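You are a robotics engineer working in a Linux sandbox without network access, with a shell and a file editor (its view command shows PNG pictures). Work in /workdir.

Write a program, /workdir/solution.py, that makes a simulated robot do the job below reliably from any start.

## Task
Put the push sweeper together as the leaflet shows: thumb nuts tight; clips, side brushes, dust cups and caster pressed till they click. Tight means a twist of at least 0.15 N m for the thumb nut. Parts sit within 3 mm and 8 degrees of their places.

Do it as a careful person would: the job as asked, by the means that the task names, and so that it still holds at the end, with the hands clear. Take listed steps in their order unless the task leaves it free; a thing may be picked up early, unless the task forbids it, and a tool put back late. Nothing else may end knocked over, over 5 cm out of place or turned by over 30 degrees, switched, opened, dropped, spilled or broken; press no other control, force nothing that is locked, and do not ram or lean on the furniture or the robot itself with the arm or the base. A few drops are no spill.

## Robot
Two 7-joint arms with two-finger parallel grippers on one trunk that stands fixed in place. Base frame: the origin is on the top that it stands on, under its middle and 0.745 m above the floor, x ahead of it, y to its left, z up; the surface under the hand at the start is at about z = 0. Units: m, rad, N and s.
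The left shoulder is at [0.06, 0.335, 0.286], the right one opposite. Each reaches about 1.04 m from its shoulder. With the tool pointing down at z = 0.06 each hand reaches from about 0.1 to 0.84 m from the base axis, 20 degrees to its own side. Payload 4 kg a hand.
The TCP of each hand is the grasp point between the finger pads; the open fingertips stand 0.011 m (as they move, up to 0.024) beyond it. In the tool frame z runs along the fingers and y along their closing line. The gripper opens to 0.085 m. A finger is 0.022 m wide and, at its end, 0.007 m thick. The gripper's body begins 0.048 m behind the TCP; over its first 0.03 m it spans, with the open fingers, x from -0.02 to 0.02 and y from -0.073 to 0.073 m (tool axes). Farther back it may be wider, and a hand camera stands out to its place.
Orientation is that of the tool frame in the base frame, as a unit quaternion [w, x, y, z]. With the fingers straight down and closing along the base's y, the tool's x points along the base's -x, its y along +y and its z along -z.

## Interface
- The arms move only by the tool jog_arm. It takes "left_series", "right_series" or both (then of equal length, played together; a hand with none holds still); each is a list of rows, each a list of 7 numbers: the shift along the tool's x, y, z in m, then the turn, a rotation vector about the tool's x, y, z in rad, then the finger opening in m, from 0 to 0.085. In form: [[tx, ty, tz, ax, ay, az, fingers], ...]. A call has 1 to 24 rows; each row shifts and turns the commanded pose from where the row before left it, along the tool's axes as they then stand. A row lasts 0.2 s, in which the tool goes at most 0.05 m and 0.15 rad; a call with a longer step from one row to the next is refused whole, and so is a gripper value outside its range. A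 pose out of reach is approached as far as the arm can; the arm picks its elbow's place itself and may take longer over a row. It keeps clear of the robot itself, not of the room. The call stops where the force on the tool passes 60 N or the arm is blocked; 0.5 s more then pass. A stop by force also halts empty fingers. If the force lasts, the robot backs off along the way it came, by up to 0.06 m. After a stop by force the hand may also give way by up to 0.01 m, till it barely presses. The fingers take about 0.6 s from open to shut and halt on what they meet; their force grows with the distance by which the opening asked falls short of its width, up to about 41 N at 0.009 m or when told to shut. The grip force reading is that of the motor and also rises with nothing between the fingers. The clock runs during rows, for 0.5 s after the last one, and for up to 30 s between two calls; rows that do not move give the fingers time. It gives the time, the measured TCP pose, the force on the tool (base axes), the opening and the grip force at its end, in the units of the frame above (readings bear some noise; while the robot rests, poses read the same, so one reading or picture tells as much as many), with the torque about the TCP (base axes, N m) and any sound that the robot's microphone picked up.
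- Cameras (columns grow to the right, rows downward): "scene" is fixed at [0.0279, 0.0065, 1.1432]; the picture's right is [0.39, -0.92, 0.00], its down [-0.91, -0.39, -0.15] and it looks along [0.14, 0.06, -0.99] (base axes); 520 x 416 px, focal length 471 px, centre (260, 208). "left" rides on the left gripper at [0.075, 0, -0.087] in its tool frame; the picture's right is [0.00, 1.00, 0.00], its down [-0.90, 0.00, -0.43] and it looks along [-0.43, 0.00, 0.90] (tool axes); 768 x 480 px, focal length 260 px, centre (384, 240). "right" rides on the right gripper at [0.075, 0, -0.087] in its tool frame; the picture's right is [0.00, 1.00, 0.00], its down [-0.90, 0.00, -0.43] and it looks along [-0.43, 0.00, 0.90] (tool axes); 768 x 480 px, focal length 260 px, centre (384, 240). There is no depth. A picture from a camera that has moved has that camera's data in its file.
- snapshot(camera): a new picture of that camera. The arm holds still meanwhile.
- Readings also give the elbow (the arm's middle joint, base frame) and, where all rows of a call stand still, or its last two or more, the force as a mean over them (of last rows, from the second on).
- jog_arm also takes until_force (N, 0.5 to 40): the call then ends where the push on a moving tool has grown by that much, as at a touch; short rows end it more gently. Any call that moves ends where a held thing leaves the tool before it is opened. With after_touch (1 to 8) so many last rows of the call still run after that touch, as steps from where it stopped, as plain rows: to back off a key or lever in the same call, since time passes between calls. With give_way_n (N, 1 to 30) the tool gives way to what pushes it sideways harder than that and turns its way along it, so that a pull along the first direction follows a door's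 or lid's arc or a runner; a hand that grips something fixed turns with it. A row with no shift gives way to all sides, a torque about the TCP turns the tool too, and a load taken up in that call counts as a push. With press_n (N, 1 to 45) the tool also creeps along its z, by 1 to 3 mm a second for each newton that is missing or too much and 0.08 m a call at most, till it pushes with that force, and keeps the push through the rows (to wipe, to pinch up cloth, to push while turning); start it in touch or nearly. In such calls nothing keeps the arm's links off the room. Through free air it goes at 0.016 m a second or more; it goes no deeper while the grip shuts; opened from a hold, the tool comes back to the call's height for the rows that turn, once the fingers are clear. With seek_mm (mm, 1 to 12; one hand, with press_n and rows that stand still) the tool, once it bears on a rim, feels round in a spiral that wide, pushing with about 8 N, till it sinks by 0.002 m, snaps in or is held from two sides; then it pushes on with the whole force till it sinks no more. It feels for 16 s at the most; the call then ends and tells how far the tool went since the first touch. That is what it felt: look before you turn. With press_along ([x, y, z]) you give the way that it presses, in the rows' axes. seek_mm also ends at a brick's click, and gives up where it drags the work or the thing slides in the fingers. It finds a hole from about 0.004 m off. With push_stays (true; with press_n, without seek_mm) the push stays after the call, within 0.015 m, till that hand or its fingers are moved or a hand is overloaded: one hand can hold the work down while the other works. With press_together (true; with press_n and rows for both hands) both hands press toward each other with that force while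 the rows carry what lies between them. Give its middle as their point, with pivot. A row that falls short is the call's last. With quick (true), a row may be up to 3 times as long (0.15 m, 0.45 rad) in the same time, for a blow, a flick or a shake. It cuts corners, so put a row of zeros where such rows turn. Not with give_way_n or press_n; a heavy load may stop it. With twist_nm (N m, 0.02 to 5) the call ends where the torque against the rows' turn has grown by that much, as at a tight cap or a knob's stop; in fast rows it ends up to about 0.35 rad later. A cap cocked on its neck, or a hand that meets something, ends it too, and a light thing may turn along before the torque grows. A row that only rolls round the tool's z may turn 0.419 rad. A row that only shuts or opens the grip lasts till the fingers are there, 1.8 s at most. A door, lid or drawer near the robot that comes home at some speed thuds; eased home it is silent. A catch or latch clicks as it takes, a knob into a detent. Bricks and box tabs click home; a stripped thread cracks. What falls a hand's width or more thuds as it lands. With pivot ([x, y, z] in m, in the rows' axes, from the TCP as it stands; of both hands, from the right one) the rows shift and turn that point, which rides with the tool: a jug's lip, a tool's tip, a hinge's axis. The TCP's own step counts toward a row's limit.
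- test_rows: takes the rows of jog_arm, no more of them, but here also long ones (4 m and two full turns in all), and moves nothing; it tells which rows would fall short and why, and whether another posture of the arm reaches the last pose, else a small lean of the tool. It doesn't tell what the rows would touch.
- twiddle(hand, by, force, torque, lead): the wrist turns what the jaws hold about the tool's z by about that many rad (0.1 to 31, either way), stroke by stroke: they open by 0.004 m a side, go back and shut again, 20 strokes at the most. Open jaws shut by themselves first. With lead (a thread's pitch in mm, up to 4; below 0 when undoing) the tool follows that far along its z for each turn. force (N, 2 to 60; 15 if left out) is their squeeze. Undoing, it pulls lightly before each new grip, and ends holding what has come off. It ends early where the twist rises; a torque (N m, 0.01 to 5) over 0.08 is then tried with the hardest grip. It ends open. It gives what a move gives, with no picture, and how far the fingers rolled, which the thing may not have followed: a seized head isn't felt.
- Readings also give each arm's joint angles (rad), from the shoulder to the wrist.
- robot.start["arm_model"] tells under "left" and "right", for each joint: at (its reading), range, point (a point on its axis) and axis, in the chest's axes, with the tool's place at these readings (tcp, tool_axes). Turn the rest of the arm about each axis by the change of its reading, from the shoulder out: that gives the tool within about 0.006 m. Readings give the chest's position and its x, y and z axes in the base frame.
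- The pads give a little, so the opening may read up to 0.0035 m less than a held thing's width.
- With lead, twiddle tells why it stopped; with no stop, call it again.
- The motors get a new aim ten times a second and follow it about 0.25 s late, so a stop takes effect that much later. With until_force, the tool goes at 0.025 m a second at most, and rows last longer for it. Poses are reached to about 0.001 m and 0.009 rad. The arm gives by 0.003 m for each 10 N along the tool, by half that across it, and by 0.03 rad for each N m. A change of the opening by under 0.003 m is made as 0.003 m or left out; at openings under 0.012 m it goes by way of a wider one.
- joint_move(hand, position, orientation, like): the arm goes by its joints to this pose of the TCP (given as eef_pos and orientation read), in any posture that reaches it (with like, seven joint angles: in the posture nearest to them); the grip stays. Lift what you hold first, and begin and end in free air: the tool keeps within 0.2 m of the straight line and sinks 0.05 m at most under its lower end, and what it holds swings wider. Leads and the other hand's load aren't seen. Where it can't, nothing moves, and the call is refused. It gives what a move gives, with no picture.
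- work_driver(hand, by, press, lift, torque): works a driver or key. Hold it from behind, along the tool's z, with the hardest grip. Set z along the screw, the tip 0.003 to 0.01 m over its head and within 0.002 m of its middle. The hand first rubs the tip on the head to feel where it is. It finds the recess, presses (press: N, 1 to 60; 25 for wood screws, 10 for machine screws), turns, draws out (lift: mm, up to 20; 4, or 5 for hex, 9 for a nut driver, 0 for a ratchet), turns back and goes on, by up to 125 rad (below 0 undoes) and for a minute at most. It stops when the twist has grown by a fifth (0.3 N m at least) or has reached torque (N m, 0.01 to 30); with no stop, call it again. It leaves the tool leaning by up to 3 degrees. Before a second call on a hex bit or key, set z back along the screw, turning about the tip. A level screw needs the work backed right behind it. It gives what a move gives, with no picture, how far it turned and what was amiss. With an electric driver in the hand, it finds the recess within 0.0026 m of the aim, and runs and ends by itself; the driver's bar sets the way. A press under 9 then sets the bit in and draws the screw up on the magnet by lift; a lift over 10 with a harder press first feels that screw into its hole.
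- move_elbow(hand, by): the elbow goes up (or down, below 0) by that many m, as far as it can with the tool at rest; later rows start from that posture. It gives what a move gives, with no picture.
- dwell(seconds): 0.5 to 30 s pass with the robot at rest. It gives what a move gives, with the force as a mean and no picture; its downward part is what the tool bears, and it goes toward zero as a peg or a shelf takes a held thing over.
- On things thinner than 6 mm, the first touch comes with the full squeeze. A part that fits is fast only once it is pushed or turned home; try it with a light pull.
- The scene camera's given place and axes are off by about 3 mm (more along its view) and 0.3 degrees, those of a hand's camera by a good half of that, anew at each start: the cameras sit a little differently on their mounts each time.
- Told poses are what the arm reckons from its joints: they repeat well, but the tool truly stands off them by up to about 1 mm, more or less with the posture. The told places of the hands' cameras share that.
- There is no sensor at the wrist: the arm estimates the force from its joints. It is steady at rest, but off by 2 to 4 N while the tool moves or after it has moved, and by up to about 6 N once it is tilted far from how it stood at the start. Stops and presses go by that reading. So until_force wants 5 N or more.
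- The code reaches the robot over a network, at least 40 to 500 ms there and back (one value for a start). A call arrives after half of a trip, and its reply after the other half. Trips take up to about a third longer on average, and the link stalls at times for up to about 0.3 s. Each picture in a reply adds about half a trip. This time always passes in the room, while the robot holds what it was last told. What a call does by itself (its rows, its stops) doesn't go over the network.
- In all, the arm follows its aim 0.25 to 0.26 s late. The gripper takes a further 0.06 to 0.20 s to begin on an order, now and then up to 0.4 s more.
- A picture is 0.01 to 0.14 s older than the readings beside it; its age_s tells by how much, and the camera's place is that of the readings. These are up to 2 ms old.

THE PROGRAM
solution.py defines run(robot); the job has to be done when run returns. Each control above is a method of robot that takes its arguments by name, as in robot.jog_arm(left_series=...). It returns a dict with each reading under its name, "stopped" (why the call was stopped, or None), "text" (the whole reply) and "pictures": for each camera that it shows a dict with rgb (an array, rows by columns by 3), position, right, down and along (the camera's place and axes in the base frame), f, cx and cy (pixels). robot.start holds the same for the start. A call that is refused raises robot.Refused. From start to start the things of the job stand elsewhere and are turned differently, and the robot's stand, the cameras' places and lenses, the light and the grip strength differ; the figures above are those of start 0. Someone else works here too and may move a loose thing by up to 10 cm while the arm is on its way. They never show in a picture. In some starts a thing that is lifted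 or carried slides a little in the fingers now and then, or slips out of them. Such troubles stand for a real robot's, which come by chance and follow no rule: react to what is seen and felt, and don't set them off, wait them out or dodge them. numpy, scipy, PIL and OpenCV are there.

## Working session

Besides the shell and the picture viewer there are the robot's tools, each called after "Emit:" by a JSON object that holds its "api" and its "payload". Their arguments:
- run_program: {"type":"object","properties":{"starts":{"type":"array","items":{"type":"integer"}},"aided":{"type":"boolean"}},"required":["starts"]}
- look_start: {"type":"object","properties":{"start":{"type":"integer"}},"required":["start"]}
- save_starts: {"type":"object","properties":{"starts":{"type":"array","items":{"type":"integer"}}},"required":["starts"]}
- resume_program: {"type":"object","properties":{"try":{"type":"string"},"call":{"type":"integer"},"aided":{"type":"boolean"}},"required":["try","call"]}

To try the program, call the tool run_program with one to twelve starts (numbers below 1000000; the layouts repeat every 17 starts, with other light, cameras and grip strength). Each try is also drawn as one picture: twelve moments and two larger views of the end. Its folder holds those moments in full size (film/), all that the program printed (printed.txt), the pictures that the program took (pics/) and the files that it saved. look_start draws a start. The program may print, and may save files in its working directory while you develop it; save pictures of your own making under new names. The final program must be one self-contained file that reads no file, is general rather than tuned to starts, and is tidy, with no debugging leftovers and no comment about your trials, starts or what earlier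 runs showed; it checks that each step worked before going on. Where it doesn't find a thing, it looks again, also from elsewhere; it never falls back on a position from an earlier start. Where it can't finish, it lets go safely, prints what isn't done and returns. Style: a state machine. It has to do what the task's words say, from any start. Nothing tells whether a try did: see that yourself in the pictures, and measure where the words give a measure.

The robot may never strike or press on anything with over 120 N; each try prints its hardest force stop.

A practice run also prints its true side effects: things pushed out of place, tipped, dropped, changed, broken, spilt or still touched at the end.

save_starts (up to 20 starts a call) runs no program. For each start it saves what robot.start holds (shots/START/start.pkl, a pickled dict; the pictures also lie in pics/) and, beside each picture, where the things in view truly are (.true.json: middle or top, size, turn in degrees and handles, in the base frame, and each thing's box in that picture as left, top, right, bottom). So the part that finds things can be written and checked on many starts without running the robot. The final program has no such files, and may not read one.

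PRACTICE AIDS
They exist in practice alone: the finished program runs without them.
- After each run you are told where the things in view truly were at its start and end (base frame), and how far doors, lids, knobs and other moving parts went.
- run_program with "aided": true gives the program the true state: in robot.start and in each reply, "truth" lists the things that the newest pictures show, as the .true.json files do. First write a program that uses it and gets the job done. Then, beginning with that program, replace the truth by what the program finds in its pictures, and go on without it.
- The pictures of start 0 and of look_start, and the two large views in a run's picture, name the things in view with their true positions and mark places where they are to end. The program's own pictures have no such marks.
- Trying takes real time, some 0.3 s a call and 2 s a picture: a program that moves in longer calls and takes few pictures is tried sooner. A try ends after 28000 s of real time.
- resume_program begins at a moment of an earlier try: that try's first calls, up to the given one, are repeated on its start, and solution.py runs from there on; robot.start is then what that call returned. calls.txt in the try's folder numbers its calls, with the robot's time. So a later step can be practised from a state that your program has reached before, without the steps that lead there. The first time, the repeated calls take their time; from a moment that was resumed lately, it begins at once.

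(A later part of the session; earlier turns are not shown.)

```bash
cd /workdir; wc -l src/*; cat src/i_plan.py
```

```text
    97 src/a_head.py
   163 src/b_solids.py
    97 src/c_shapes.py
   124 src/d_robot.py
   342 src/e_views.py
   243 src/f_kinds.py
   308 src/g_finder.py
   456 src/h_motion.py
   269 src/i_plan.py
   264 src/j_scout.py
   614 src/k_job.py
  2977 total


# ---------------------------------------------------------------- choosing an arm and a grasp

CARRY_HEIGHT = 0.074
WIDE_PLAY, CLOSE_PLAY = 5 * MM, 2 * MM
SECOND_TRIP, TURNING_TRIP = 1.0, 5.0         # costs
STROKE = 120 * DEG              # the turn that a nut is given in one grip


def rise_of(thing):
    """How far a thing has to be lifted to pass over all the others."""
    return max(CARRY_HEIGHT - thing.corners[:, 2].min(), 0.03)


def backed_off(tools, rise):
    """The poses from which open fingers come down: straight above, but in the plane of their pads."""
    way = EZ - tools[..., :3, 1] * tools[..., 2:3, 1]
    result = tools.copy()
    result[..., :3, 3] += way * rise / np.maximum(way[..., 2:], 0.5)
    return result


def poise(tools, openings, weight):
    """The cost of the tool's lean, for rows of poses with one opening each; infinite where it meets the table."""
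    lean, slant = arc(-tools[..., 2, 2]), np.abs(tools[..., 2, 1])
    cost = np.where((lean < 72 * DEG) & (slant < 0.75), weight * lean ** 2 + 5 * slant ** 2, math.inf)
    for opening in np.unique(openings):
        beads, chosen = hand_beads(round(opening / MM)), np.isfinite(cost) & (openings == opening)[:, None]
        heights = (tools[chosen][:, 2, :3] @ beads[:, :3].T + tools[chosen][:, 2, 3:] - beads[:, 3]).min(1)
        cost[chosen] += np.where(heights > 0.7 * MM, np.maximum(1 - heights / (3 * MM), 0), math.inf)
    return cost


@lru_cache(maxsize=None)
def landings(kind):
    """The ways to set a part down: its frames when it is let go, those in which it then rests, and their costs."""
    ways = (EX,) if kind.spins is ROUND else (EX, -EX, EY, -EY)
    choices = [(rest, rest, TURNING_TRIP * trips) for rest, trips in zip(kind.rests, kind.trips)]
    choices += [(spun(way * angle * DEG) @ kind.rests[0], kind.rests[0], 1.5 * angle / max(kind.rights_itself, 30))
                for angle in range(10, kind.rights_itself + 1, 10) for way in ways]
    frames, rests, costs = zip(*((frame @ spin, rest @ spin, cost)
                                 for frame, rest, cost in choices for spin in kind.spins))
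    frames = [shifted(frame, -EZ * apply(frame, kind.shape.corners)[:, 2].min()) for frame in frames]
    return np.array(frames), np.array(rests), np.array(costs)


@dataclass(eq=False)
class Plan:
    """One trip of one part."""
    arm: Arm
    part: Part
    grasp: np.ndarray           # the tool in the part's frame
    width: float
    goal: np.ndarray            # the part's frame at the end, in the shell's frame if it goes to a place
    cost: float
    place: np.ndarray = None
    play: float = WIDE_PLAY     # between the part and each open finger, where it is taken


def cheapest(plans):
    return min((plan for plan in plans if plan and math.isfinite(plan.cost)), key=lambda plan: plan.cost, default=None)


class Planner:
    """Finds the easiest way to bring a part to a place, by way of a spot on the table where that helps."""

    def __init__(self, room, arms):
        self.room, self.arms = room, arms
        self.failures = []

    def shun(self, arm, tool):
        """Makes poses like this one dearer from now on."""
        self.failures.append((arm, tool))

    def costs(self, arm, tools, openings, rise, things, weight):
        """The cost of coming down to each pose; the rows of poses have one opening each."""
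        cost = poise(tools, openings, weight)
        for tool in [tool for failed, tool in self.failures if failed is arm]:
            near = norm(tools[..., :3, 3] - tool[:3, 3]) < 0.04
            cost += near * (0.3 + 1.5 * (np.sum(tools[..., :3, :3] * tool[:3, :3], (-2, -1)) > 2.6))
        for (height, share), opening in itertools.product(((0, 1), (0.012, 0), (rise, 1)), np.unique(openings)):
            usable = np.isfinite(cost) & (openings == opening)[:, None]
            strain = arm.strain(backed_off(tools[usable], height), opening, things)
            cost[usable] += strain if share else np.where(np.isfinite(strain), 0, math.inf)
        return cost

    def taking(self, arm, part, grasps, play, others):
        """The cost of each grasp (row) in each of its turns (column) on a part that lies so."""
        tools = part.frame @ part.kind.spins @ grasps.frames[:, None]
        return self.costs(arm, tools, grasps.widths + 2 * play, rise_of(part), others + [part], 1.5)

    def can_take(self, plan):
        """Whether the planned grasp is still free."""
        part, opening = plan.part, np.array([plan.width + 2 * plan.play])
        return math.isfinite(self.costs(plan.arm, (part.frame @ plan.grasp)[None, None], opening, rise_of(part),
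                                        self.room.obstacles(part) + [part], 0)[0, 0])

    def placing(self, arm, kind, grasps, place, others):
        """The same for a part in its place."""
        there = Thing(kind.shape, self.room.shell.frame @ place)
        tools = there.frame @ kind.spins @ grasps.frames[:, None]
        cost = self.costs(arm, tools, grasps.widths + 2 * CLOSE_PLAY, rise_of(there), others, 6)
        steps = range(-1, round(STROKE / math.tau * len(ROUND)) + 2) if kind.threaded else [0]
        return np.mean([np.roll(cost, step, 1) for step in steps], 0)

    def pressing(self, arm, part, shifts=np.zeros((1, 3))):
        """The pose in which shut fingers bear on the top of a part, with room for these shifts of it; or None."""
        top = part.corners[part.corners[:, 2] > part.corners[:, 2].max() - 0.5 * MM].mean(0)
        tools = (pose(top) @ ROUND @ from_above(0, 0).frames[:, None]).reshape(-1, 4, 4)
        moved = np.array([pose(shift) @ tools for shift in shifts])
        cost = self.costs(arm, moved, np.zeros(len(shifts)), rise_of(part), self.room.obstacles(part), 10).mean(0)
        cost += 0.1 * (3 - np.sum(tools[:, :3, :3] * arm.tool[:3, :3], (1, 2)))
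        return tools[cost.argmin()] if np.isfinite(cost).any() else None

    def best(self, parts, places, may_stage=True):
        """The next trip toward putting one of the parts into one of the places, or None."""
        kind = parts[0].kind
        placings = [(arm, place, self.placing(arm, kind, kind.grasps, place, self.room.obstacles()))
                    for arm in self.arms for place in places]
        least = min(placing.min() for _, _, placing in placings)
        for play, grasps in itertools.product((WIDE_PLAY, CLOSE_PLAY), (kind.grasps, kind.pinches)):
            plan = cheapest(self.direct(part, placings, play, self.room.obstacles(part))
                            for part in parts if part.is_upright)
            if plan and (plan.cost < least + SECOND_TRIP + 0.8 or not may_stage):
                return plan
            staged = [self.staging(arm, part, grasps, play, placings) for part in parts for arm in self.arms
                      if part.is_upright or grasps is kind.pinches]
            plan = cheapest([plan] + staged)
            if plan:
                return plan
        return None

    def nipping(self, parts):
        """A trip to a free spot for one of the parts, taken by its very edge; or None."""
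        return cheapest(self.staging(arm, part, part.kind.nips, CLOSE_PLAY, []) for part in parts for arm in self.arms)

    def dragging(self, part):
        """A short way along which shut fingers can draw a part, if possible to where it can be grasped; or None."""
        others, points = self.room.obstacles(part), apply(part.frame, part.shape.points) + EZ * MM
        choices = []
        for way in np.insert(circle(1, sides=16), 2, 0, 1):
            shifts = np.arange(0, 26, 2)[:, None] * MM * way
            gaps = np.array([np.min([thing.distance(points + shift) for thing in others], 0) for shift in shifts])
            inland = self.room.inland(part.centre + shifts)
            is_free = (gaps.min(1) > min(gaps[0].min(), 0) - 0.5 * MM) & (inland > min(inland[0], 0.03) - MM)
            free = np.logical_and.accumulate(is_free).sum()
            for k in (free // 2, free - 1) * int(free > 2):
                roominess = np.minimum(gaps[k], 0.02).mean() + norm(shifts[k]) * self.arms[0].chance.uniform(0, 0.1)
                choices.append((roominess, shifts[k]))
        shifts = [shift for _, shift in sorted(choices, key=lambda choice: -choice[0])]

        def frees(shift):
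            moved, grasps = part.at(shifted(part.frame, shift)), part.kind.pinches + part.kind.nips
            return any(np.isfinite(self.taking(arm, moved, grasps, CLOSE_PLAY, others)).any() for arm in self.arms)

        for shift in itertools.chain(filter(frees, shifts[:12]), shifts):
            for arm in self.arms:
                tool = self.pressing(arm, part, np.linspace(0, shift, 4))
                if tool is not None:
                    return Plan(arm, part, inverse(part.frame) @ tool, 0, shifted(part.frame, shift), 0, play=0)
        return None

    def direct(self, part, placings, play, others):
        """The best trip from where a part stands straight to a place."""
        kind, plans = part.kind, []
        takings = {arm: self.taking(arm, part, kind.grasps, play, others) for arm in self.arms}
        for arm, place, placing in placings:
            costs = takings[arm].min(1) + placing.min(1)
            row = costs.argmin()
            first, last = kind.spins[takings[arm][row].argmin()], kind.spins[placing[row].argmin()]
            plans.append(Plan(arm, part, first @ kind.grasps.frames[row], kind.grasps.widths[row],
                              place @ last @ inverse(first), costs[row], place, play))
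        return cheapest(plans)

    def staging(self, arm, part, grasps, play, placings):
        """The best trip of this arm that leaves the part lying better than it does."""
        taking = self.taking(arm, part, grasps, play, self.room.obstacles(part))
        rows = np.flatnonzero(np.isfinite(taking.min(1)))
        holds = Grasps(part.kind.spins[taking.argmin(1)] @ grasps.frames, grasps.widths)[rows]
        plan = self.setting_down(arm, part, holds, taking.min(1)[rows], placings) if len(rows) else None
        return plan and replace(plan, play=play)

    def setting_down(self, arm, part, holds, so_far, placings=()):
        """The best of these holds, with a spot and a way to put the part on the table."""
        frames, rests, extra = landings(part.kind)
        others, spots = self.room.obstacles(part), self.free_spots(part)
        openings = holds.widths + 2 * WIDE_PLAY
        rough = so_far[:, None] + extra + poise(frames @ holds.frames[:, None], openings, 1.5)
        rows, columns = np.unravel_index(np.argsort(rough, None), rough.shape)
        firsts = np.sort(np.unique(rows * 100 + np.round(extra[columns] * 10), return_index=True)[1])[:12]
        rows, columns = rows[firsts], columns[firsts]
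        goals = spots @ frames[columns, None]
        costs = self.costs(arm, goals @ holds.frames[rows, None], openings[rows], CARRY_HEIGHT, others, 1.5)
        costs += (so_far[rows] + extra[columns] + SECOND_TRIP)[:, None]
        plans = []
        for spot in np.argsort(costs.min(0))[::2 if part.kind.spins is ROUND else 1][:24]:
            k = costs[:, spot].argmin()
            if not costs[k, spot] + 1 < min([plan.cost for plan in plans], default=math.inf):
                break
            staged = Part(part.shape, spots[spot] @ rests[columns[k]], part.kind)
            onward = self.outlook(staged, extra[columns[k]], placings, others) if placings else 0
            hold = holds[rows[k]]
            plans.append(Plan(arm, part, hold.frames, hold.widths, goals[k, spot], costs[k, spot] + onward))
        return cheapest(plans)

    def outlook(self, part, awkwardness, placings, others):
        """Roughly how hard it will be to get any farther with a part that lies so."""
        if part.is_upright:
            plan = self.direct(part, placings, WIDE_PLAY, others)
            return min(plan.cost, 4) if plan else 4
        frames, _, extra = landings(part.kind)
        pinches, better = part.kind.pinches, extra < awkwardness
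        putting = poise(frames[better] @ pinches.frames[:, None], pinches.widths + 2 * WIDE_PLAY, 1.5)
        putting = (putting + extra[better] % TURNING_TRIP).min(1)
        rows = np.isfinite(putting)
        return min([5] + [(self.taking(arm, part, pinches[rows], WIDE_PLAY, others).min(1) + putting[rows]).min() - 2
                          for arm in self.arms if rows.any()])

    def free_spots(self, part):
        """Frames, turned every way, on free spots of the table that both arms reach well."""
        room, cells = self.room, table_grid(0.02)[0]
        things = [t for t in room.clutter() + room.fixtures() if t is not part] + [a.chain.column() for a in self.arms]
        girth = min(part.shape.radius, 0.04 if part.shape.radius > 0.06 else 0.06)
        spine = np.linspace(-1, 1, 5)[:, None] * EY * (part.shape.radius - girth)

        def gaps_at(points):
            """The room left round the part's footprint; hardly any toward the edge of the known table."""
            gaps = np.min([thing.distance(points + EZ * 0.002, 0.2) for thing in things], 0) - girth
            return np.where(room.inland(points) > 0.5 * girth, gaps, -1)

        cells = cells[gaps_at(cells) > -1]
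        reaches = np.abs([norm((cells - arm.chain.shoulder)[:, :2]) - 0.43 for arm in self.arms])
        spots = []
        for yaw in np.arange(0, 180, 30) * DEG:
            gaps = np.min([gaps_at(cells + offset) for offset in np.unique(spine @ turn(EZ * yaw).T, axis=0)], 0)
            costs = reaches.max(0) + 0.5 * reaches.min(0) + 4 * np.maximum(0.045 - gaps, 0) + 100 * (gaps < 0.012)
            for _ in range(7):
                cell = cells[costs.argmin()]
                spots += [(costs.min(), flat_pose(*cell[:2], yaw + flip)) for flip in (0, math.pi)]
                costs[norm(cells - cell) < 0.09] = math.inf
        limit = max(100, min(cost for cost, _ in spots) + 0.05)
        return np.array([spot for cost, spot in spots if cost < limit])

    def way_out(self, arm):
        """The shift after which the part in the fingers can rise without catching under anything."""
        part, hand = arm.carried, hand_beads(round(arm.opening / MM))
        things = [thing for thing in self.room.obstacles() if thing.distance(part.centre[None], 0.1)[0] < 0.1]
        points = np.vstack([apply(part.frame, part.shape.points[::2]), apply(arm.tool, hand[:, :3])])
        radii = np.r_[np.zeros(len(points) - len(hand)), hand[:, 3]]

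        def catching(shift):
            lengths = np.arange(2.5, 50, 2.5)[:, None] * MM
            path = np.minimum(lengths, norm(shift)) * unit(shift) + np.maximum(lengths - norm(shift), 0) * EZ
            swept = (points + path[:, None]).reshape(-1, 3)
            gaps = np.array([(thing.distance(swept).reshape(len(path), -1) - radii).min(1) for thing in things])
            return np.sum(np.maximum(1 - gaps / MM, 0) ** 2) + 0.3 * norm(shift[:2]) / MM

        return min([EZ * 0.01] + [np.r_[spot, up] * MM for out in (6, 12, 20) for up in (3, 8, 15)
                                  for spot in circle(out, sides=8)], key=catching)

    def onward(self, plan, places):
        """A new goal for the part in the fingers: one of the places if that can be, else the table."""
        arm, kind = plan.arm, plan.part.kind
        hold, plans = Grasps(inverse(arm.load.frame)[None], np.array([plan.width])), []
        for place in places:
            costs = self.placing(arm, kind, hold, place, self.room.obstacles())[0]
            plans.append(replace(plan, goal=place @ kind.spins[costs.argmin()], cost=costs.min(), place=place))
        return cheapest(plans) or self.setting_down(arm, plan.part, hold, np.zeros(1))
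```

```bash
cd /workdir; cat src/h_motion.py
```

```text
# ---------------------------------------------------------------- moving the arms

TUCKED = (-0.2, 0, 2.3, 0, 1.04)        # the angles of the middle joints with which an arm swings past the pole


class Setback(Exception):
    """A step did not go as planned; the job takes stock and tries again."""


class Slip(Setback):
    """A part has left the fingers."""


class NoView(Setback):
    """No camera can be brought to where it would see a spot."""


class Refusal(Setback):
    """The robot has refused a call."""


MISHAPS = (Setback, ArithmeticError, LookupError, ValueError, QhullError, cv2.error)     # with those of the reckoning


class Room:
    """Where it is safe to move. Walls are not seen: they are taken to stand clear of everything that is."""

    WAYS = circle(1, sides=48)
    WALL_GAP = 0.016            # by which the bounds lie inside the walls, at the least

    def __init__(self):
        self.bounds = np.full(len(self.WAYS), -math.inf)
        self.hoped = 0.0                    # room beyond the bounds that a trip counts on; the arm feels its way there
        self.walled = np.zeros(len(self.WAYS), bool)        # the ways in which a wall has been felt
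        self.shell = self.leaflet = None
        self.parts, self.stands = [], []
        self.open_places = {kind: list(kind.places) for kind in KINDS}
        self.on_table = np.zeros((0, 2))
        self.heard_click = False

    @property
    def wanted(self):
        """The kinds that are still to be fitted, in the leaflet's order."""
        return [kind for kind in KINDS if self.open_places[kind]]

    @property
    def loose(self):
        return [part for part in self.parts if not part.fitted]

    @property
    def contents(self):
        """The parts that have been fitted, in the shell's frame."""
        return [part for part in self.parts if part.fitted]

    @property
    def fitted(self):
        """The same in the room's."""
        return [part.at(self.shell.frame @ part.frame) for part in self.contents]

    def extents(self, centres, radii):
        """How far a set of balls reaches in each of the ways."""
        return (np.atleast_2d(centres)[..., :2] @ self.WAYS.T + np.reshape(radii, (-1, 1))).max(-2)

    def widen(self, centres, radii):
        self.bounds = np.maximum(self.bounds, self.extents(centres, radii))

    def hope_only_for(self, extents):
        self.hoped = np.clip(extents.max(0) + 0.02 - self.bounds, 0, self.hoped)

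    def wall_gap(self, points):
        return (self.bounds + self.hoped - points[..., :2] @ self.WAYS.T).min(-1)

    def inland(self, points):
        """How far the points lie inside what is known to be table."""
        hull = ConvexHull(self.on_table).equations
        return -(points[:, :2] @ hull[:, :2].T + hull[:, 2]).max(1)

    def is_in_shell(self, point, margin=MM):
        return Thing(SHELL_BULK, self.shell.frame).distance(point[None] * (1, 1, 0))[0] < margin

    def meets_stand(self, part):
        """Whether a part may be leaning on a stand other than its own."""
        return not part.stand and any(stand.distance(part.corners).min() < MM for stand in self.stands)

    def fixtures(self):
        return [POLE] + [self.leaflet] * (self.leaflet is not None)

    def lying_about(self):
        """The loose parts that there is good reason to believe in, and their stands."""
        parts = [part for part in self.loose if part.is_sure or part.evidence > 0.2]
        return parts + [part.stand for part in parts if part.stand and part.is_sure] + self.stands

    def clutter(self):
        """The shell as a block, and the parts that lie about."""
        return self.lying_about() + ([Thing(SHELL_BULK, self.shell.frame)] if self.shell else [])

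    def obstacles(self, but=None):
        """All that is on the table, in its true shape."""
        return [thing for thing in self.lying_about() if thing is not but] + [self.shell] + self.fitted


class Arm:
    """One arm with its gripper and camera."""

    def __init__(self, robot, side, room):
        self.robot, self.side, self.room = robot, side, room
        self.chain = Chain(robot.start, side)
        self.reading, self.other = robot.start, None
        self.mount, self.calibrated = np.eye(4), False
        self.camera_offsets = []                        # of the camera's told place from where the tool's puts it
        self.aim, self.grip = self.tool, FULL_OPEN      # what the arm and the fingers were last told
        self.load = None                                # the part in the fingers, in the tool's frame
        self.parked, self.trail = False, []             # the postures by which it last travelled
        self.chance = np.random.default_rng(0)

    # ---- readings

    @property
    def tool(self):
        w, x, y, z = self.reading[self.side + "_orientation"]
        return pose(self.reading[self.side + "_eef_pos"], Rotation.from_quat([x, y, z, w]).as_matrix())

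    @property
    def posture(self):
        return np.array(self.reading[self.side + "_joint angles"], float)

    @property
    def opening(self):
        return float(np.clip(self.reading[self.side + "_width"], 0, FULL_OPEN))

    @property
    def force(self):
        return np.array(self.reading[self.side + "_wrist_force"], float)

    @property
    def twist(self):
        """The torque that holds the tool back from rolling forward."""
        return -float(self.tool[:3, 2] @ self.reading[self.side + "_moment"])

    @property
    def level_axes(self):
        """Along the pads, across them and upward."""
        across = self.tool[:3, 1]
        up = unit(EZ - across * across[2])
        return np.c_[np.cross(across, up), across, up]

    @property
    def carried(self):
        return self.load.at(self.tool @ self.load.frame)

    def call(self, control, aim=None, **arguments):
        """Works a control; aim is the pose that it leaves the arm with, where that is known."""
        try:
            reply = getattr(self.robot, control)(**arguments)
        except self.robot.Refused as refusal:
            raise Refusal(f"{control} was refused: {refusal}") from refusal
        self.reading = self.other.reading = {**self.reading, **reply}
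        self.aim = self.tool if aim is None or reply["stopped"] else aim
        self.room.heard_click |= bool(re.search("heard:.*(snap|click)", reply["text"]))
        if self.load and ("left the tool" in str(reply["stopped"]) or self.opening < 2 * MM):
            load, self.load = self.load, None
            raise Slip(f"the {load.kind.name} has slipped out")
        return reply

    # ---- the body as an obstacle

    def body(self):
        return self.chain.limbs(self.posture) + [Thing(hand_shape(round(self.opening / MM)), self.tool)]

    def blockers(self, posture, tool, opening, with_other=True):
        """What may stand in the way of this hand's camera."""
        own = [Thing(hand_shape(round(opening / MM)), tool), self.chain.limbs(posture)[0], self.chain.column()]
        return own + [self.other.chain.column()] + self.other.body() * with_other + self.room.fixtures()

    def view_of(self, picture):
        """A view whose place is reckoned as the tool's is, so that the two are off in the same way."""
        self.camera_offsets.append(picture["position"] - apply(self.tool, CAMERA[:3, 3]))
        picture = {**picture, "position": picture["position"] - np.mean(self.camera_offsets, 0)}
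        return View(picture, self.mount, self.blockers(self.posture, self.tool, self.opening))

    def look(self):
        return self.view_of(self.call("snapshot", self.aim, camera=self.side)["pictures"][self.side])

    def clearance(self, postures, opening, things, load=None, with_other=True):
        """For each posture: the gaps to the walls, to the robot and fixtures, to these things and to the table."""
        centres, radii = self.chain.beads(postures, opening)
        if load is not None:
            tools = self.chain.forward(postures)[1]
            points = apply(load.frame, load.shape.points[::1 + len(load.shape.points) // 60])
            centres = np.concatenate([centres, points @ tools[:, :3, :3].transpose(0, 2, 1) + tools[:, None, :3, 3]], 1)
            radii = np.r_[radii, np.zeros(len(points))]

        def gap(obstacles, first=0):
            points = centres[:, first:].reshape(-1, 3)
            least = np.min([t.distance(points, 0.09) for t in obstacles] or [np.ones(len(points))], 0)
            return (least.reshape(len(postures), -1) - radii[first:]).min(1)

        upper, hand = slice(0, Chain.UPPER_BEADS), slice(Chain.LIMB_BEADS, None)
        folded = norm(centres[:, upper, None] - centres[:, None, hand]) - radii[upper, None] - radii[hand]
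        other = [self.other.chain.column()] + (self.other.bulk() if with_other else [self.other.chain.raised_arm()])
        robot = np.min([folded.min((1, 2)), gap([self.chain.column()], Chain.UPPER_BEADS),
                        gap(other + self.room.fixtures())], 0)
        walls, table = (self.room.wall_gap(centres) - radii).min(1), (centres[..., 2] - radii).min(1)
        return np.c_[walls, robot, gap(things, Chain.LIMB_BEADS), table]

    def extents(self, postures):
        return self.room.extents(*self.chain.beads(postures, self.opening))

    def bulk(self):
        return self.chain.limbs(self.posture) + [Thing(HAND_BULK, self.tool)]

    def margins(self, postures, with_other=True, daring=0.0):
        """By how much each of these gaps is wide enough to pass. Anything may have been moved under a low hand."""
        opening = self.opening if self.load else max(self.opening, self.grip)
        gaps = self.clearance(postures, opening, self.room.clutter(), self.load, with_other)
        return gaps - (0, 0.015, 0.012, 0.05) + np.multiply((2, 1, 0.5, 0.5), daring)

    def has_room(self, postures):
        """Whether each posture is clear of everything but the other arm."""
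        return self.margins(postures, with_other=False).min(1) > 0

    def strain(self, tools, opening, things):
        """How near each pose comes to the joints' limits and to obstacles; infinite where it can't be taken."""
        postures, slack = self.chain.solve(tools)
        cost, reached = np.full(len(tools), math.inf), slack > 0.05
        if reached.any():
            walls, robot, *below = self.clearance(postures[reached], opening, things, with_other=False).T
            gaps = np.array([(slack[reached] - 0.05) / 0.25, (walls + 0.012) / 0.05,
                             (robot - 0.009) / 0.03, np.minimum(*below) / 0.004])
            nearness = np.maximum(1 - gaps, 0) ** 2
            cost[reached] = np.where(gaps.min(0) > 0, np.array([0.3, 1, 1, 1]) @ nearness, math.inf)
        return cost + 0.4 * norm((tools[:, :3, 3] - self.chain.shoulder)[:, :2]) ** 2

    # ---- long moves, by the joints

    def postures_about(self, middle, count, radii, heights, tilt):
        """Postures, and their poses, with the tool more or less downward, drawn from all round a point."""
        draw = self.chance.uniform
        heading, yaw, out = draw(-math.pi, math.pi, count), draw(-math.pi, math.pi, count), draw(*radii, count)
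        tools = np.tile(np.eye(4), (count, 1, 1))
        tools[:, :3, :3] = Rotation.from_euler("ZY", np.c_[yaw, draw(-tilt, tilt, count)]).as_matrix() @ DOWN
        tools[:, :2, 3] = middle[:2] + np.c_[out * np.cos(heading), out * np.sin(heading)]
        tools[:, 2, 3] = draw(*heights, count)
        postures, slack = self.chain.solve(tools)
        return postures[slack > 0.1], tools[slack > 0.1]

    def route(self, goal, daring, power):
        """Postures that lead to the goal by straight moves of the joints, or None; shorter ones at a higher power."""
        ends = np.array([self.posture, goal])
        needed = np.minimum(self.margins(ends, daring=daring).min(0) - (0.002, 0.002, 0.002, 0.008), 0)

        def span(a, b):
            return norm((b - a) * (0.5, 0.6, 0.4, 0.5, 0.25, 0.25, 0.12))

        def are_clear(postures):
            return (self.margins(postures, daring=daring) >= needed).all(1)

        def is_free(a, b):
            return all(are_clear(np.linspace(a, b, 3 + int(span(a, b) / step))).all() for step in (0.08, 0.012))

        if is_free(*ends):
            return [goal]
        stops = self.stops_near(ends, 40 * power ** 2)
        stops = stops[are_clear(stops)]
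        stops = np.vstack([ends, stops[np.argsort(span(ends[0], stops) + span(stops, goal))[:150 * power]]])
        lengths, known = (span(stops[:, None], stops) + 0.1) ** power, {}
        while len(known) < 250 * power ** 2:
            before, path = dijkstra(lengths, indices=1, return_predecessors=True)[1], [0]
            if before[0] < 0:
                break
            while path[-1] != 1:
                path.append(before[path[-1]])
            for a, b in zip(path, path[1:]):
                if (a, b) not in known:
                    known[a, b] = known[b, a] = is_free(stops[a], stops[b])
                    lengths[a, b] = lengths[b, a] = 0.5 * lengths[a, b] * known[a, b]
                if not known[a, b]:
                    break
            else:
                kept = [0]
                for k in range(1, len(path) - 1):
                    kept += [path[k]] * (not is_free(stops[kept[-1]], stops[path[k + 1]]))
                return [*stops[kept[1:]], goal]
        return None

    def find_route(self, goal):
        """Tries with wide margins, then with narrow ones, then through space that has yet to be felt."""
        room, hoped = self.room, self.room.hoped
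        for beyond, daring in ((0, 0), (0, 0.006), (0, 0.012), (0.03, 0.012), (0.06, 0.012)):
            room.hoped = np.maximum(hoped, beyond * ~room.walled)
            route = self.route(goal, daring, 1) or self.route(goal, daring, 2)
            room.hoped = hoped
            if route:
                return route
        raise Setback(f"the {self.side} arm finds no free way")

    def stops_near(self, ends, count):
        """Postures by way of which the arm may get from one end to the other."""
        above = [shifted(tool, EZ * up) for tool in self.chain.forward(ends)[1] for up in (0.02, 0.06, 0.15)]
        raised, slack = self.chain.solve(np.array(above))
        upright = ends * (1, 0.15, 1, 1, 1, 1, 1)
        untwisted = upright + upright[:, [2]] * (1, 0, -1, 0, 0, 0, 0)
        tucked = np.array([(heading, *TUCKED, roll) for heading, roll in np.linspace(*ends[:, [0, 6]], 6)])
        scattered = np.repeat([*ends, *(ends + tucked[[0, -1]]) / 2], [count, count, count // 4, count // 4], 0)
        stops = np.vstack([upright, untwisted, raised[slack > 0], tucked, *self.trail,
                           scattered + self.chance.normal(0, 0.25, scattered.shape) * (1, 1, 0, 1, 1, 1, 1),
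                           self.postures_about(self.chain.shoulder, 600, (0.15, 0.6), (0.1, 0.5), 0.4)[0]])
        return stops[((stops > self.chain.limits[:, 0] + 0.05) & (stops < self.chain.limits[:, 1] - 0.05)).all(1)]

    def legs(self, start, end):
        """Splits a move of the joints until the tool keeps near the straight line in each leg."""
        path = self.chain.forward(np.linspace(start, end, 9))[1][:, :3, 3]
        strays = norm(path - np.linspace(path[0], path[-1], 9)).max() > 0.12
        sinks = path[:, 2].min() < min(path[0, 2], path[-1, 2]) - 0.025
        middle = (start + end) / 2
        return self.legs(start, middle) + self.legs(middle, end) if strays or sinks else [end]

    def swing(self, posture, tool):
        """One leg of a long move; where the robot refuses it, rows follow the same path."""
        x, y, z, w = Rotation.from_matrix(tool[:3, :3]).as_quat().tolist()
        try:
            stopped = self.call("joint_move", tool, hand=self.side, position=tool[:3, 3].tolist(),
                                orientation=[w, x, y, z], like=posture.tolist())["stopped"]
        except Refusal:
            dbg('REFUSED', self.side, self.posture, posture, tool[:3, 3], 'other', self.other.posture, self.clearance(np.linspace(self.posture, posture, 9), self.opening, []))
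            if np.abs(posture - self.posture).max() < 0.3:
                return self.slide(tool)
            halfway = (self.posture + posture) / 2
            self.swing(halfway, self.chain.forward(halfway[None])[1][0])
            return self.swing(posture, tool)
        if stopped:
            raise Setback(f"the {self.side} arm was {stopped}")

    def feel_way(self, posture):
        """Gains space that may hold a wall in steps so short that the wall would only be touched."""
        room, ends = self.room, self.chain.beads(np.array([self.posture, posture]), self.opening)[0]
        path = np.linspace(self.posture, posture, 2 + int(norm(ends[1] - ends[0]).max() / MM))
        tools, bounds = self.chain.forward(path)[1], np.maximum.accumulate(self.extents(path) - room.WALL_GAP)
        for k in range(len(path)):
            gains = bounds[k] - room.bounds
            if gains.max() < 2.5 * MM:
                continue
            before = self.force
            self.swing(path[k], tools[k])
            lag, push = norm(self.tool[:3, 3] - tools[k, :3, 3]), norm(self.force - before)
            dbg('  felt', k, round(lag / MM, 1), round(push, 1), gains.max().round(4))
            if lag > 1.2 * MM and push > 6 or lag > 3 * MM or push > 10:
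                room.walled |= gains > MM
                room.hoped = room.hoped * ~room.walled
                self.swing(path[max(k - 20, 0)], tools[max(k - 20, 0)])
                raise Setback(f"the {self.side} arm has touched a wall")
            room.bounds = np.maximum(room.bounds, bounds[k])

    def travel(self, tool):
        """Goes to a far pose of the tool, round whatever is in the way."""
        goal = self.chain.solve(tool[None])[0][0]
        if np.abs(goal - self.posture).max() < 0.01:
            return
        route = self.find_route(goal)
        self.parked, self.trail = False, [self.posture] + route
        legs = [leg for a, b in zip(self.trail, route) for leg in self.legs(a, b)]
        for leg, frame in zip(legs, [*self.chain.forward(np.array(legs))[1][:-1], tool]):
            self.feel_way(leg)
            self.swing(leg, frame)

    def park(self, tools=()):
        """Folds the arm up high, out of the way of the other one and of these poses of its tool."""
        postures = self.other.chain.solve(np.reshape(tools, (-1, 4, 4)))[0] if len(tools) else self.other.posture[None]
        if len(tools) > 1:
            postures = np.linspace(postures[0], postures[-1], 7)
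        centres, radii = self.other.chain.beads(postures, FULL_OPEN)

        def room_left(posture, tool):
            bulk = self.chain.limbs(posture) + [Thing(HAND_BULK, tool)]
            return min((thing.distance(centres.reshape(-1, 3), 0.2).reshape(len(postures), -1) - radii).min()
                       for thing in bulk)

        if self.parked and room_left(self.posture, self.tool) > 0.05:
            return
        headings = np.sign(self.chain.shoulder[1]) * np.arange(-165, 166, 15) * DEG
        spots = np.array([flat_pose(*self.chain.shoulder[:2], heading) @ pose((0.23, 0, 0.5), turn(EZ * math.pi) @ DOWN)
                          for heading in headings])
        stands = self.chain.solve(spots)[0]
        merits = [10 * min(margin, 0) + min(room_left(posture, tool), 0.12) - 0.01 * abs(heading - 0.1 * headings[-1])
                  for margin, posture, tool, heading in zip(self.margins(stands).min(1), stands, spots, headings)]
        self.travel(spots[np.argmax(merits)])
        self.parked = True

    # ---- short moves, along straight lines

    def jog(self, rows, **options):
        aim = self.aim
        for row in rows:
            aim = aim @ pose(row[:3], turn(row[3:]))
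        series = {self.side + "_series": [[*map(float, row), self.grip] for row in rows]}
        self.parked = False
        return self.call("jog_arm", None if "press_n" in options else aim, **series, **options)

    def step(self, target, pace):
        """Tells the tool to go straight to a pose, by so much in each row."""
        shift, spin = apply(inverse(self.aim), target[:3, 3]), turn_of(inverse(self.aim) @ target)
        count = int(np.clip(math.ceil(max(norm(shift) / pace, norm(spin) / 0.14)), 1, 24))
        stopped = self.jog([np.r_[turn(-spin * k / count) @ shift, spin] / count for k in range(count)])["stopped"]
        if stopped:
            raise Setback(f"the {self.side} arm was {stopped}")

    def slide(self, target, pace=0.012):
        """Goes straight to a pose, through free air."""
        self.step(target, pace)
        if norm(self.tool[:3, 3] - target[:3, 3]) > 2 * MM:         # after a push, the arm's own aim lies elsewhere
            self.aim = self.tool
            self.step(target, pace)
        if norm(self.tool[:3, 3] - target[:3, 3]) > 5 * MM:
            self.aim = self.tool
            raise Setback(f"the {self.side} hand falls short of its aim")

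    def draw_in(self, reach):
        """Raises the hand over all things, and brings it within this reach of its shoulder."""
        out = (self.aim[:3, 3] - self.chain.shoulder) * (1, 1, 0)
        self.slide(shifted(self.aim, EZ * (0.38 - self.aim[2, 3]) - unit(out) * max(norm(out) - reach, 0)), 0.03)

    def sink(self, target, up=EZ):
        """Comes down to a pose in short steps, as far as nothing is in the way; tells whether it got there."""
        unloaded, depth = self.force, (self.aim[:3, 3] - target[:3, 3]) @ up
        for height in np.linspace(depth, 0, max(math.ceil(depth / (3.8 * MM)), 1) + 1)[1:]:
            self.step(shifted(target, up * height), 2 * MM)
            lag = (self.tool[:3, 3] - self.aim[:3, 3]) @ up
            if lag > 1.3 * MM and (self.force - unloaded) @ up > 3.5 or lag > 3.5 * MM:
                dbg('    blocked', round(lag / MM, 1), self.force - unloaded, 'to go', round(norm(target[:3, 3] - self.tool[:3, 3]) / MM, 1))
                self.step(shifted(self.aim, up * lag), 2 * MM)
                return False
        return True

    def push_down(self, force, rows=np.zeros((10, 6)), **options):
        return self.jog(rows, press_n=force, press_along=(-self.aim[2, :3]).tolist(), **options)

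    def roll(self, angle, pace, lead=0.0, **options):
        """Turns the tool about its z by so much in each row, following a thread; tells whether it was stopped."""
        count = math.ceil(abs(angle) / pace)
        row = np.r_[EZ * lead / math.tau, EZ] * angle / count
        return bool(self.jog([row] * count, **options)["stopped"])

        self.grip = float(np.clip(opening, 0, FULL_OPEN))
        if abs(self.opening - self.grip) > 1.5 * MM:
            self.jog(np.zeros((1, 6)))

    def can_open_wide(self, posture):
        return self.clearance(posture[None], FULL_OPEN, [], with_other=False)[0, 1] > 0.014

    def open_wide(self):
        """Opens an empty hand fully, unless the robot's own body is in the way."""
        if not self.load and self.can_open_wide(self.posture):
            self.set_grip(FULL_OPEN)
```

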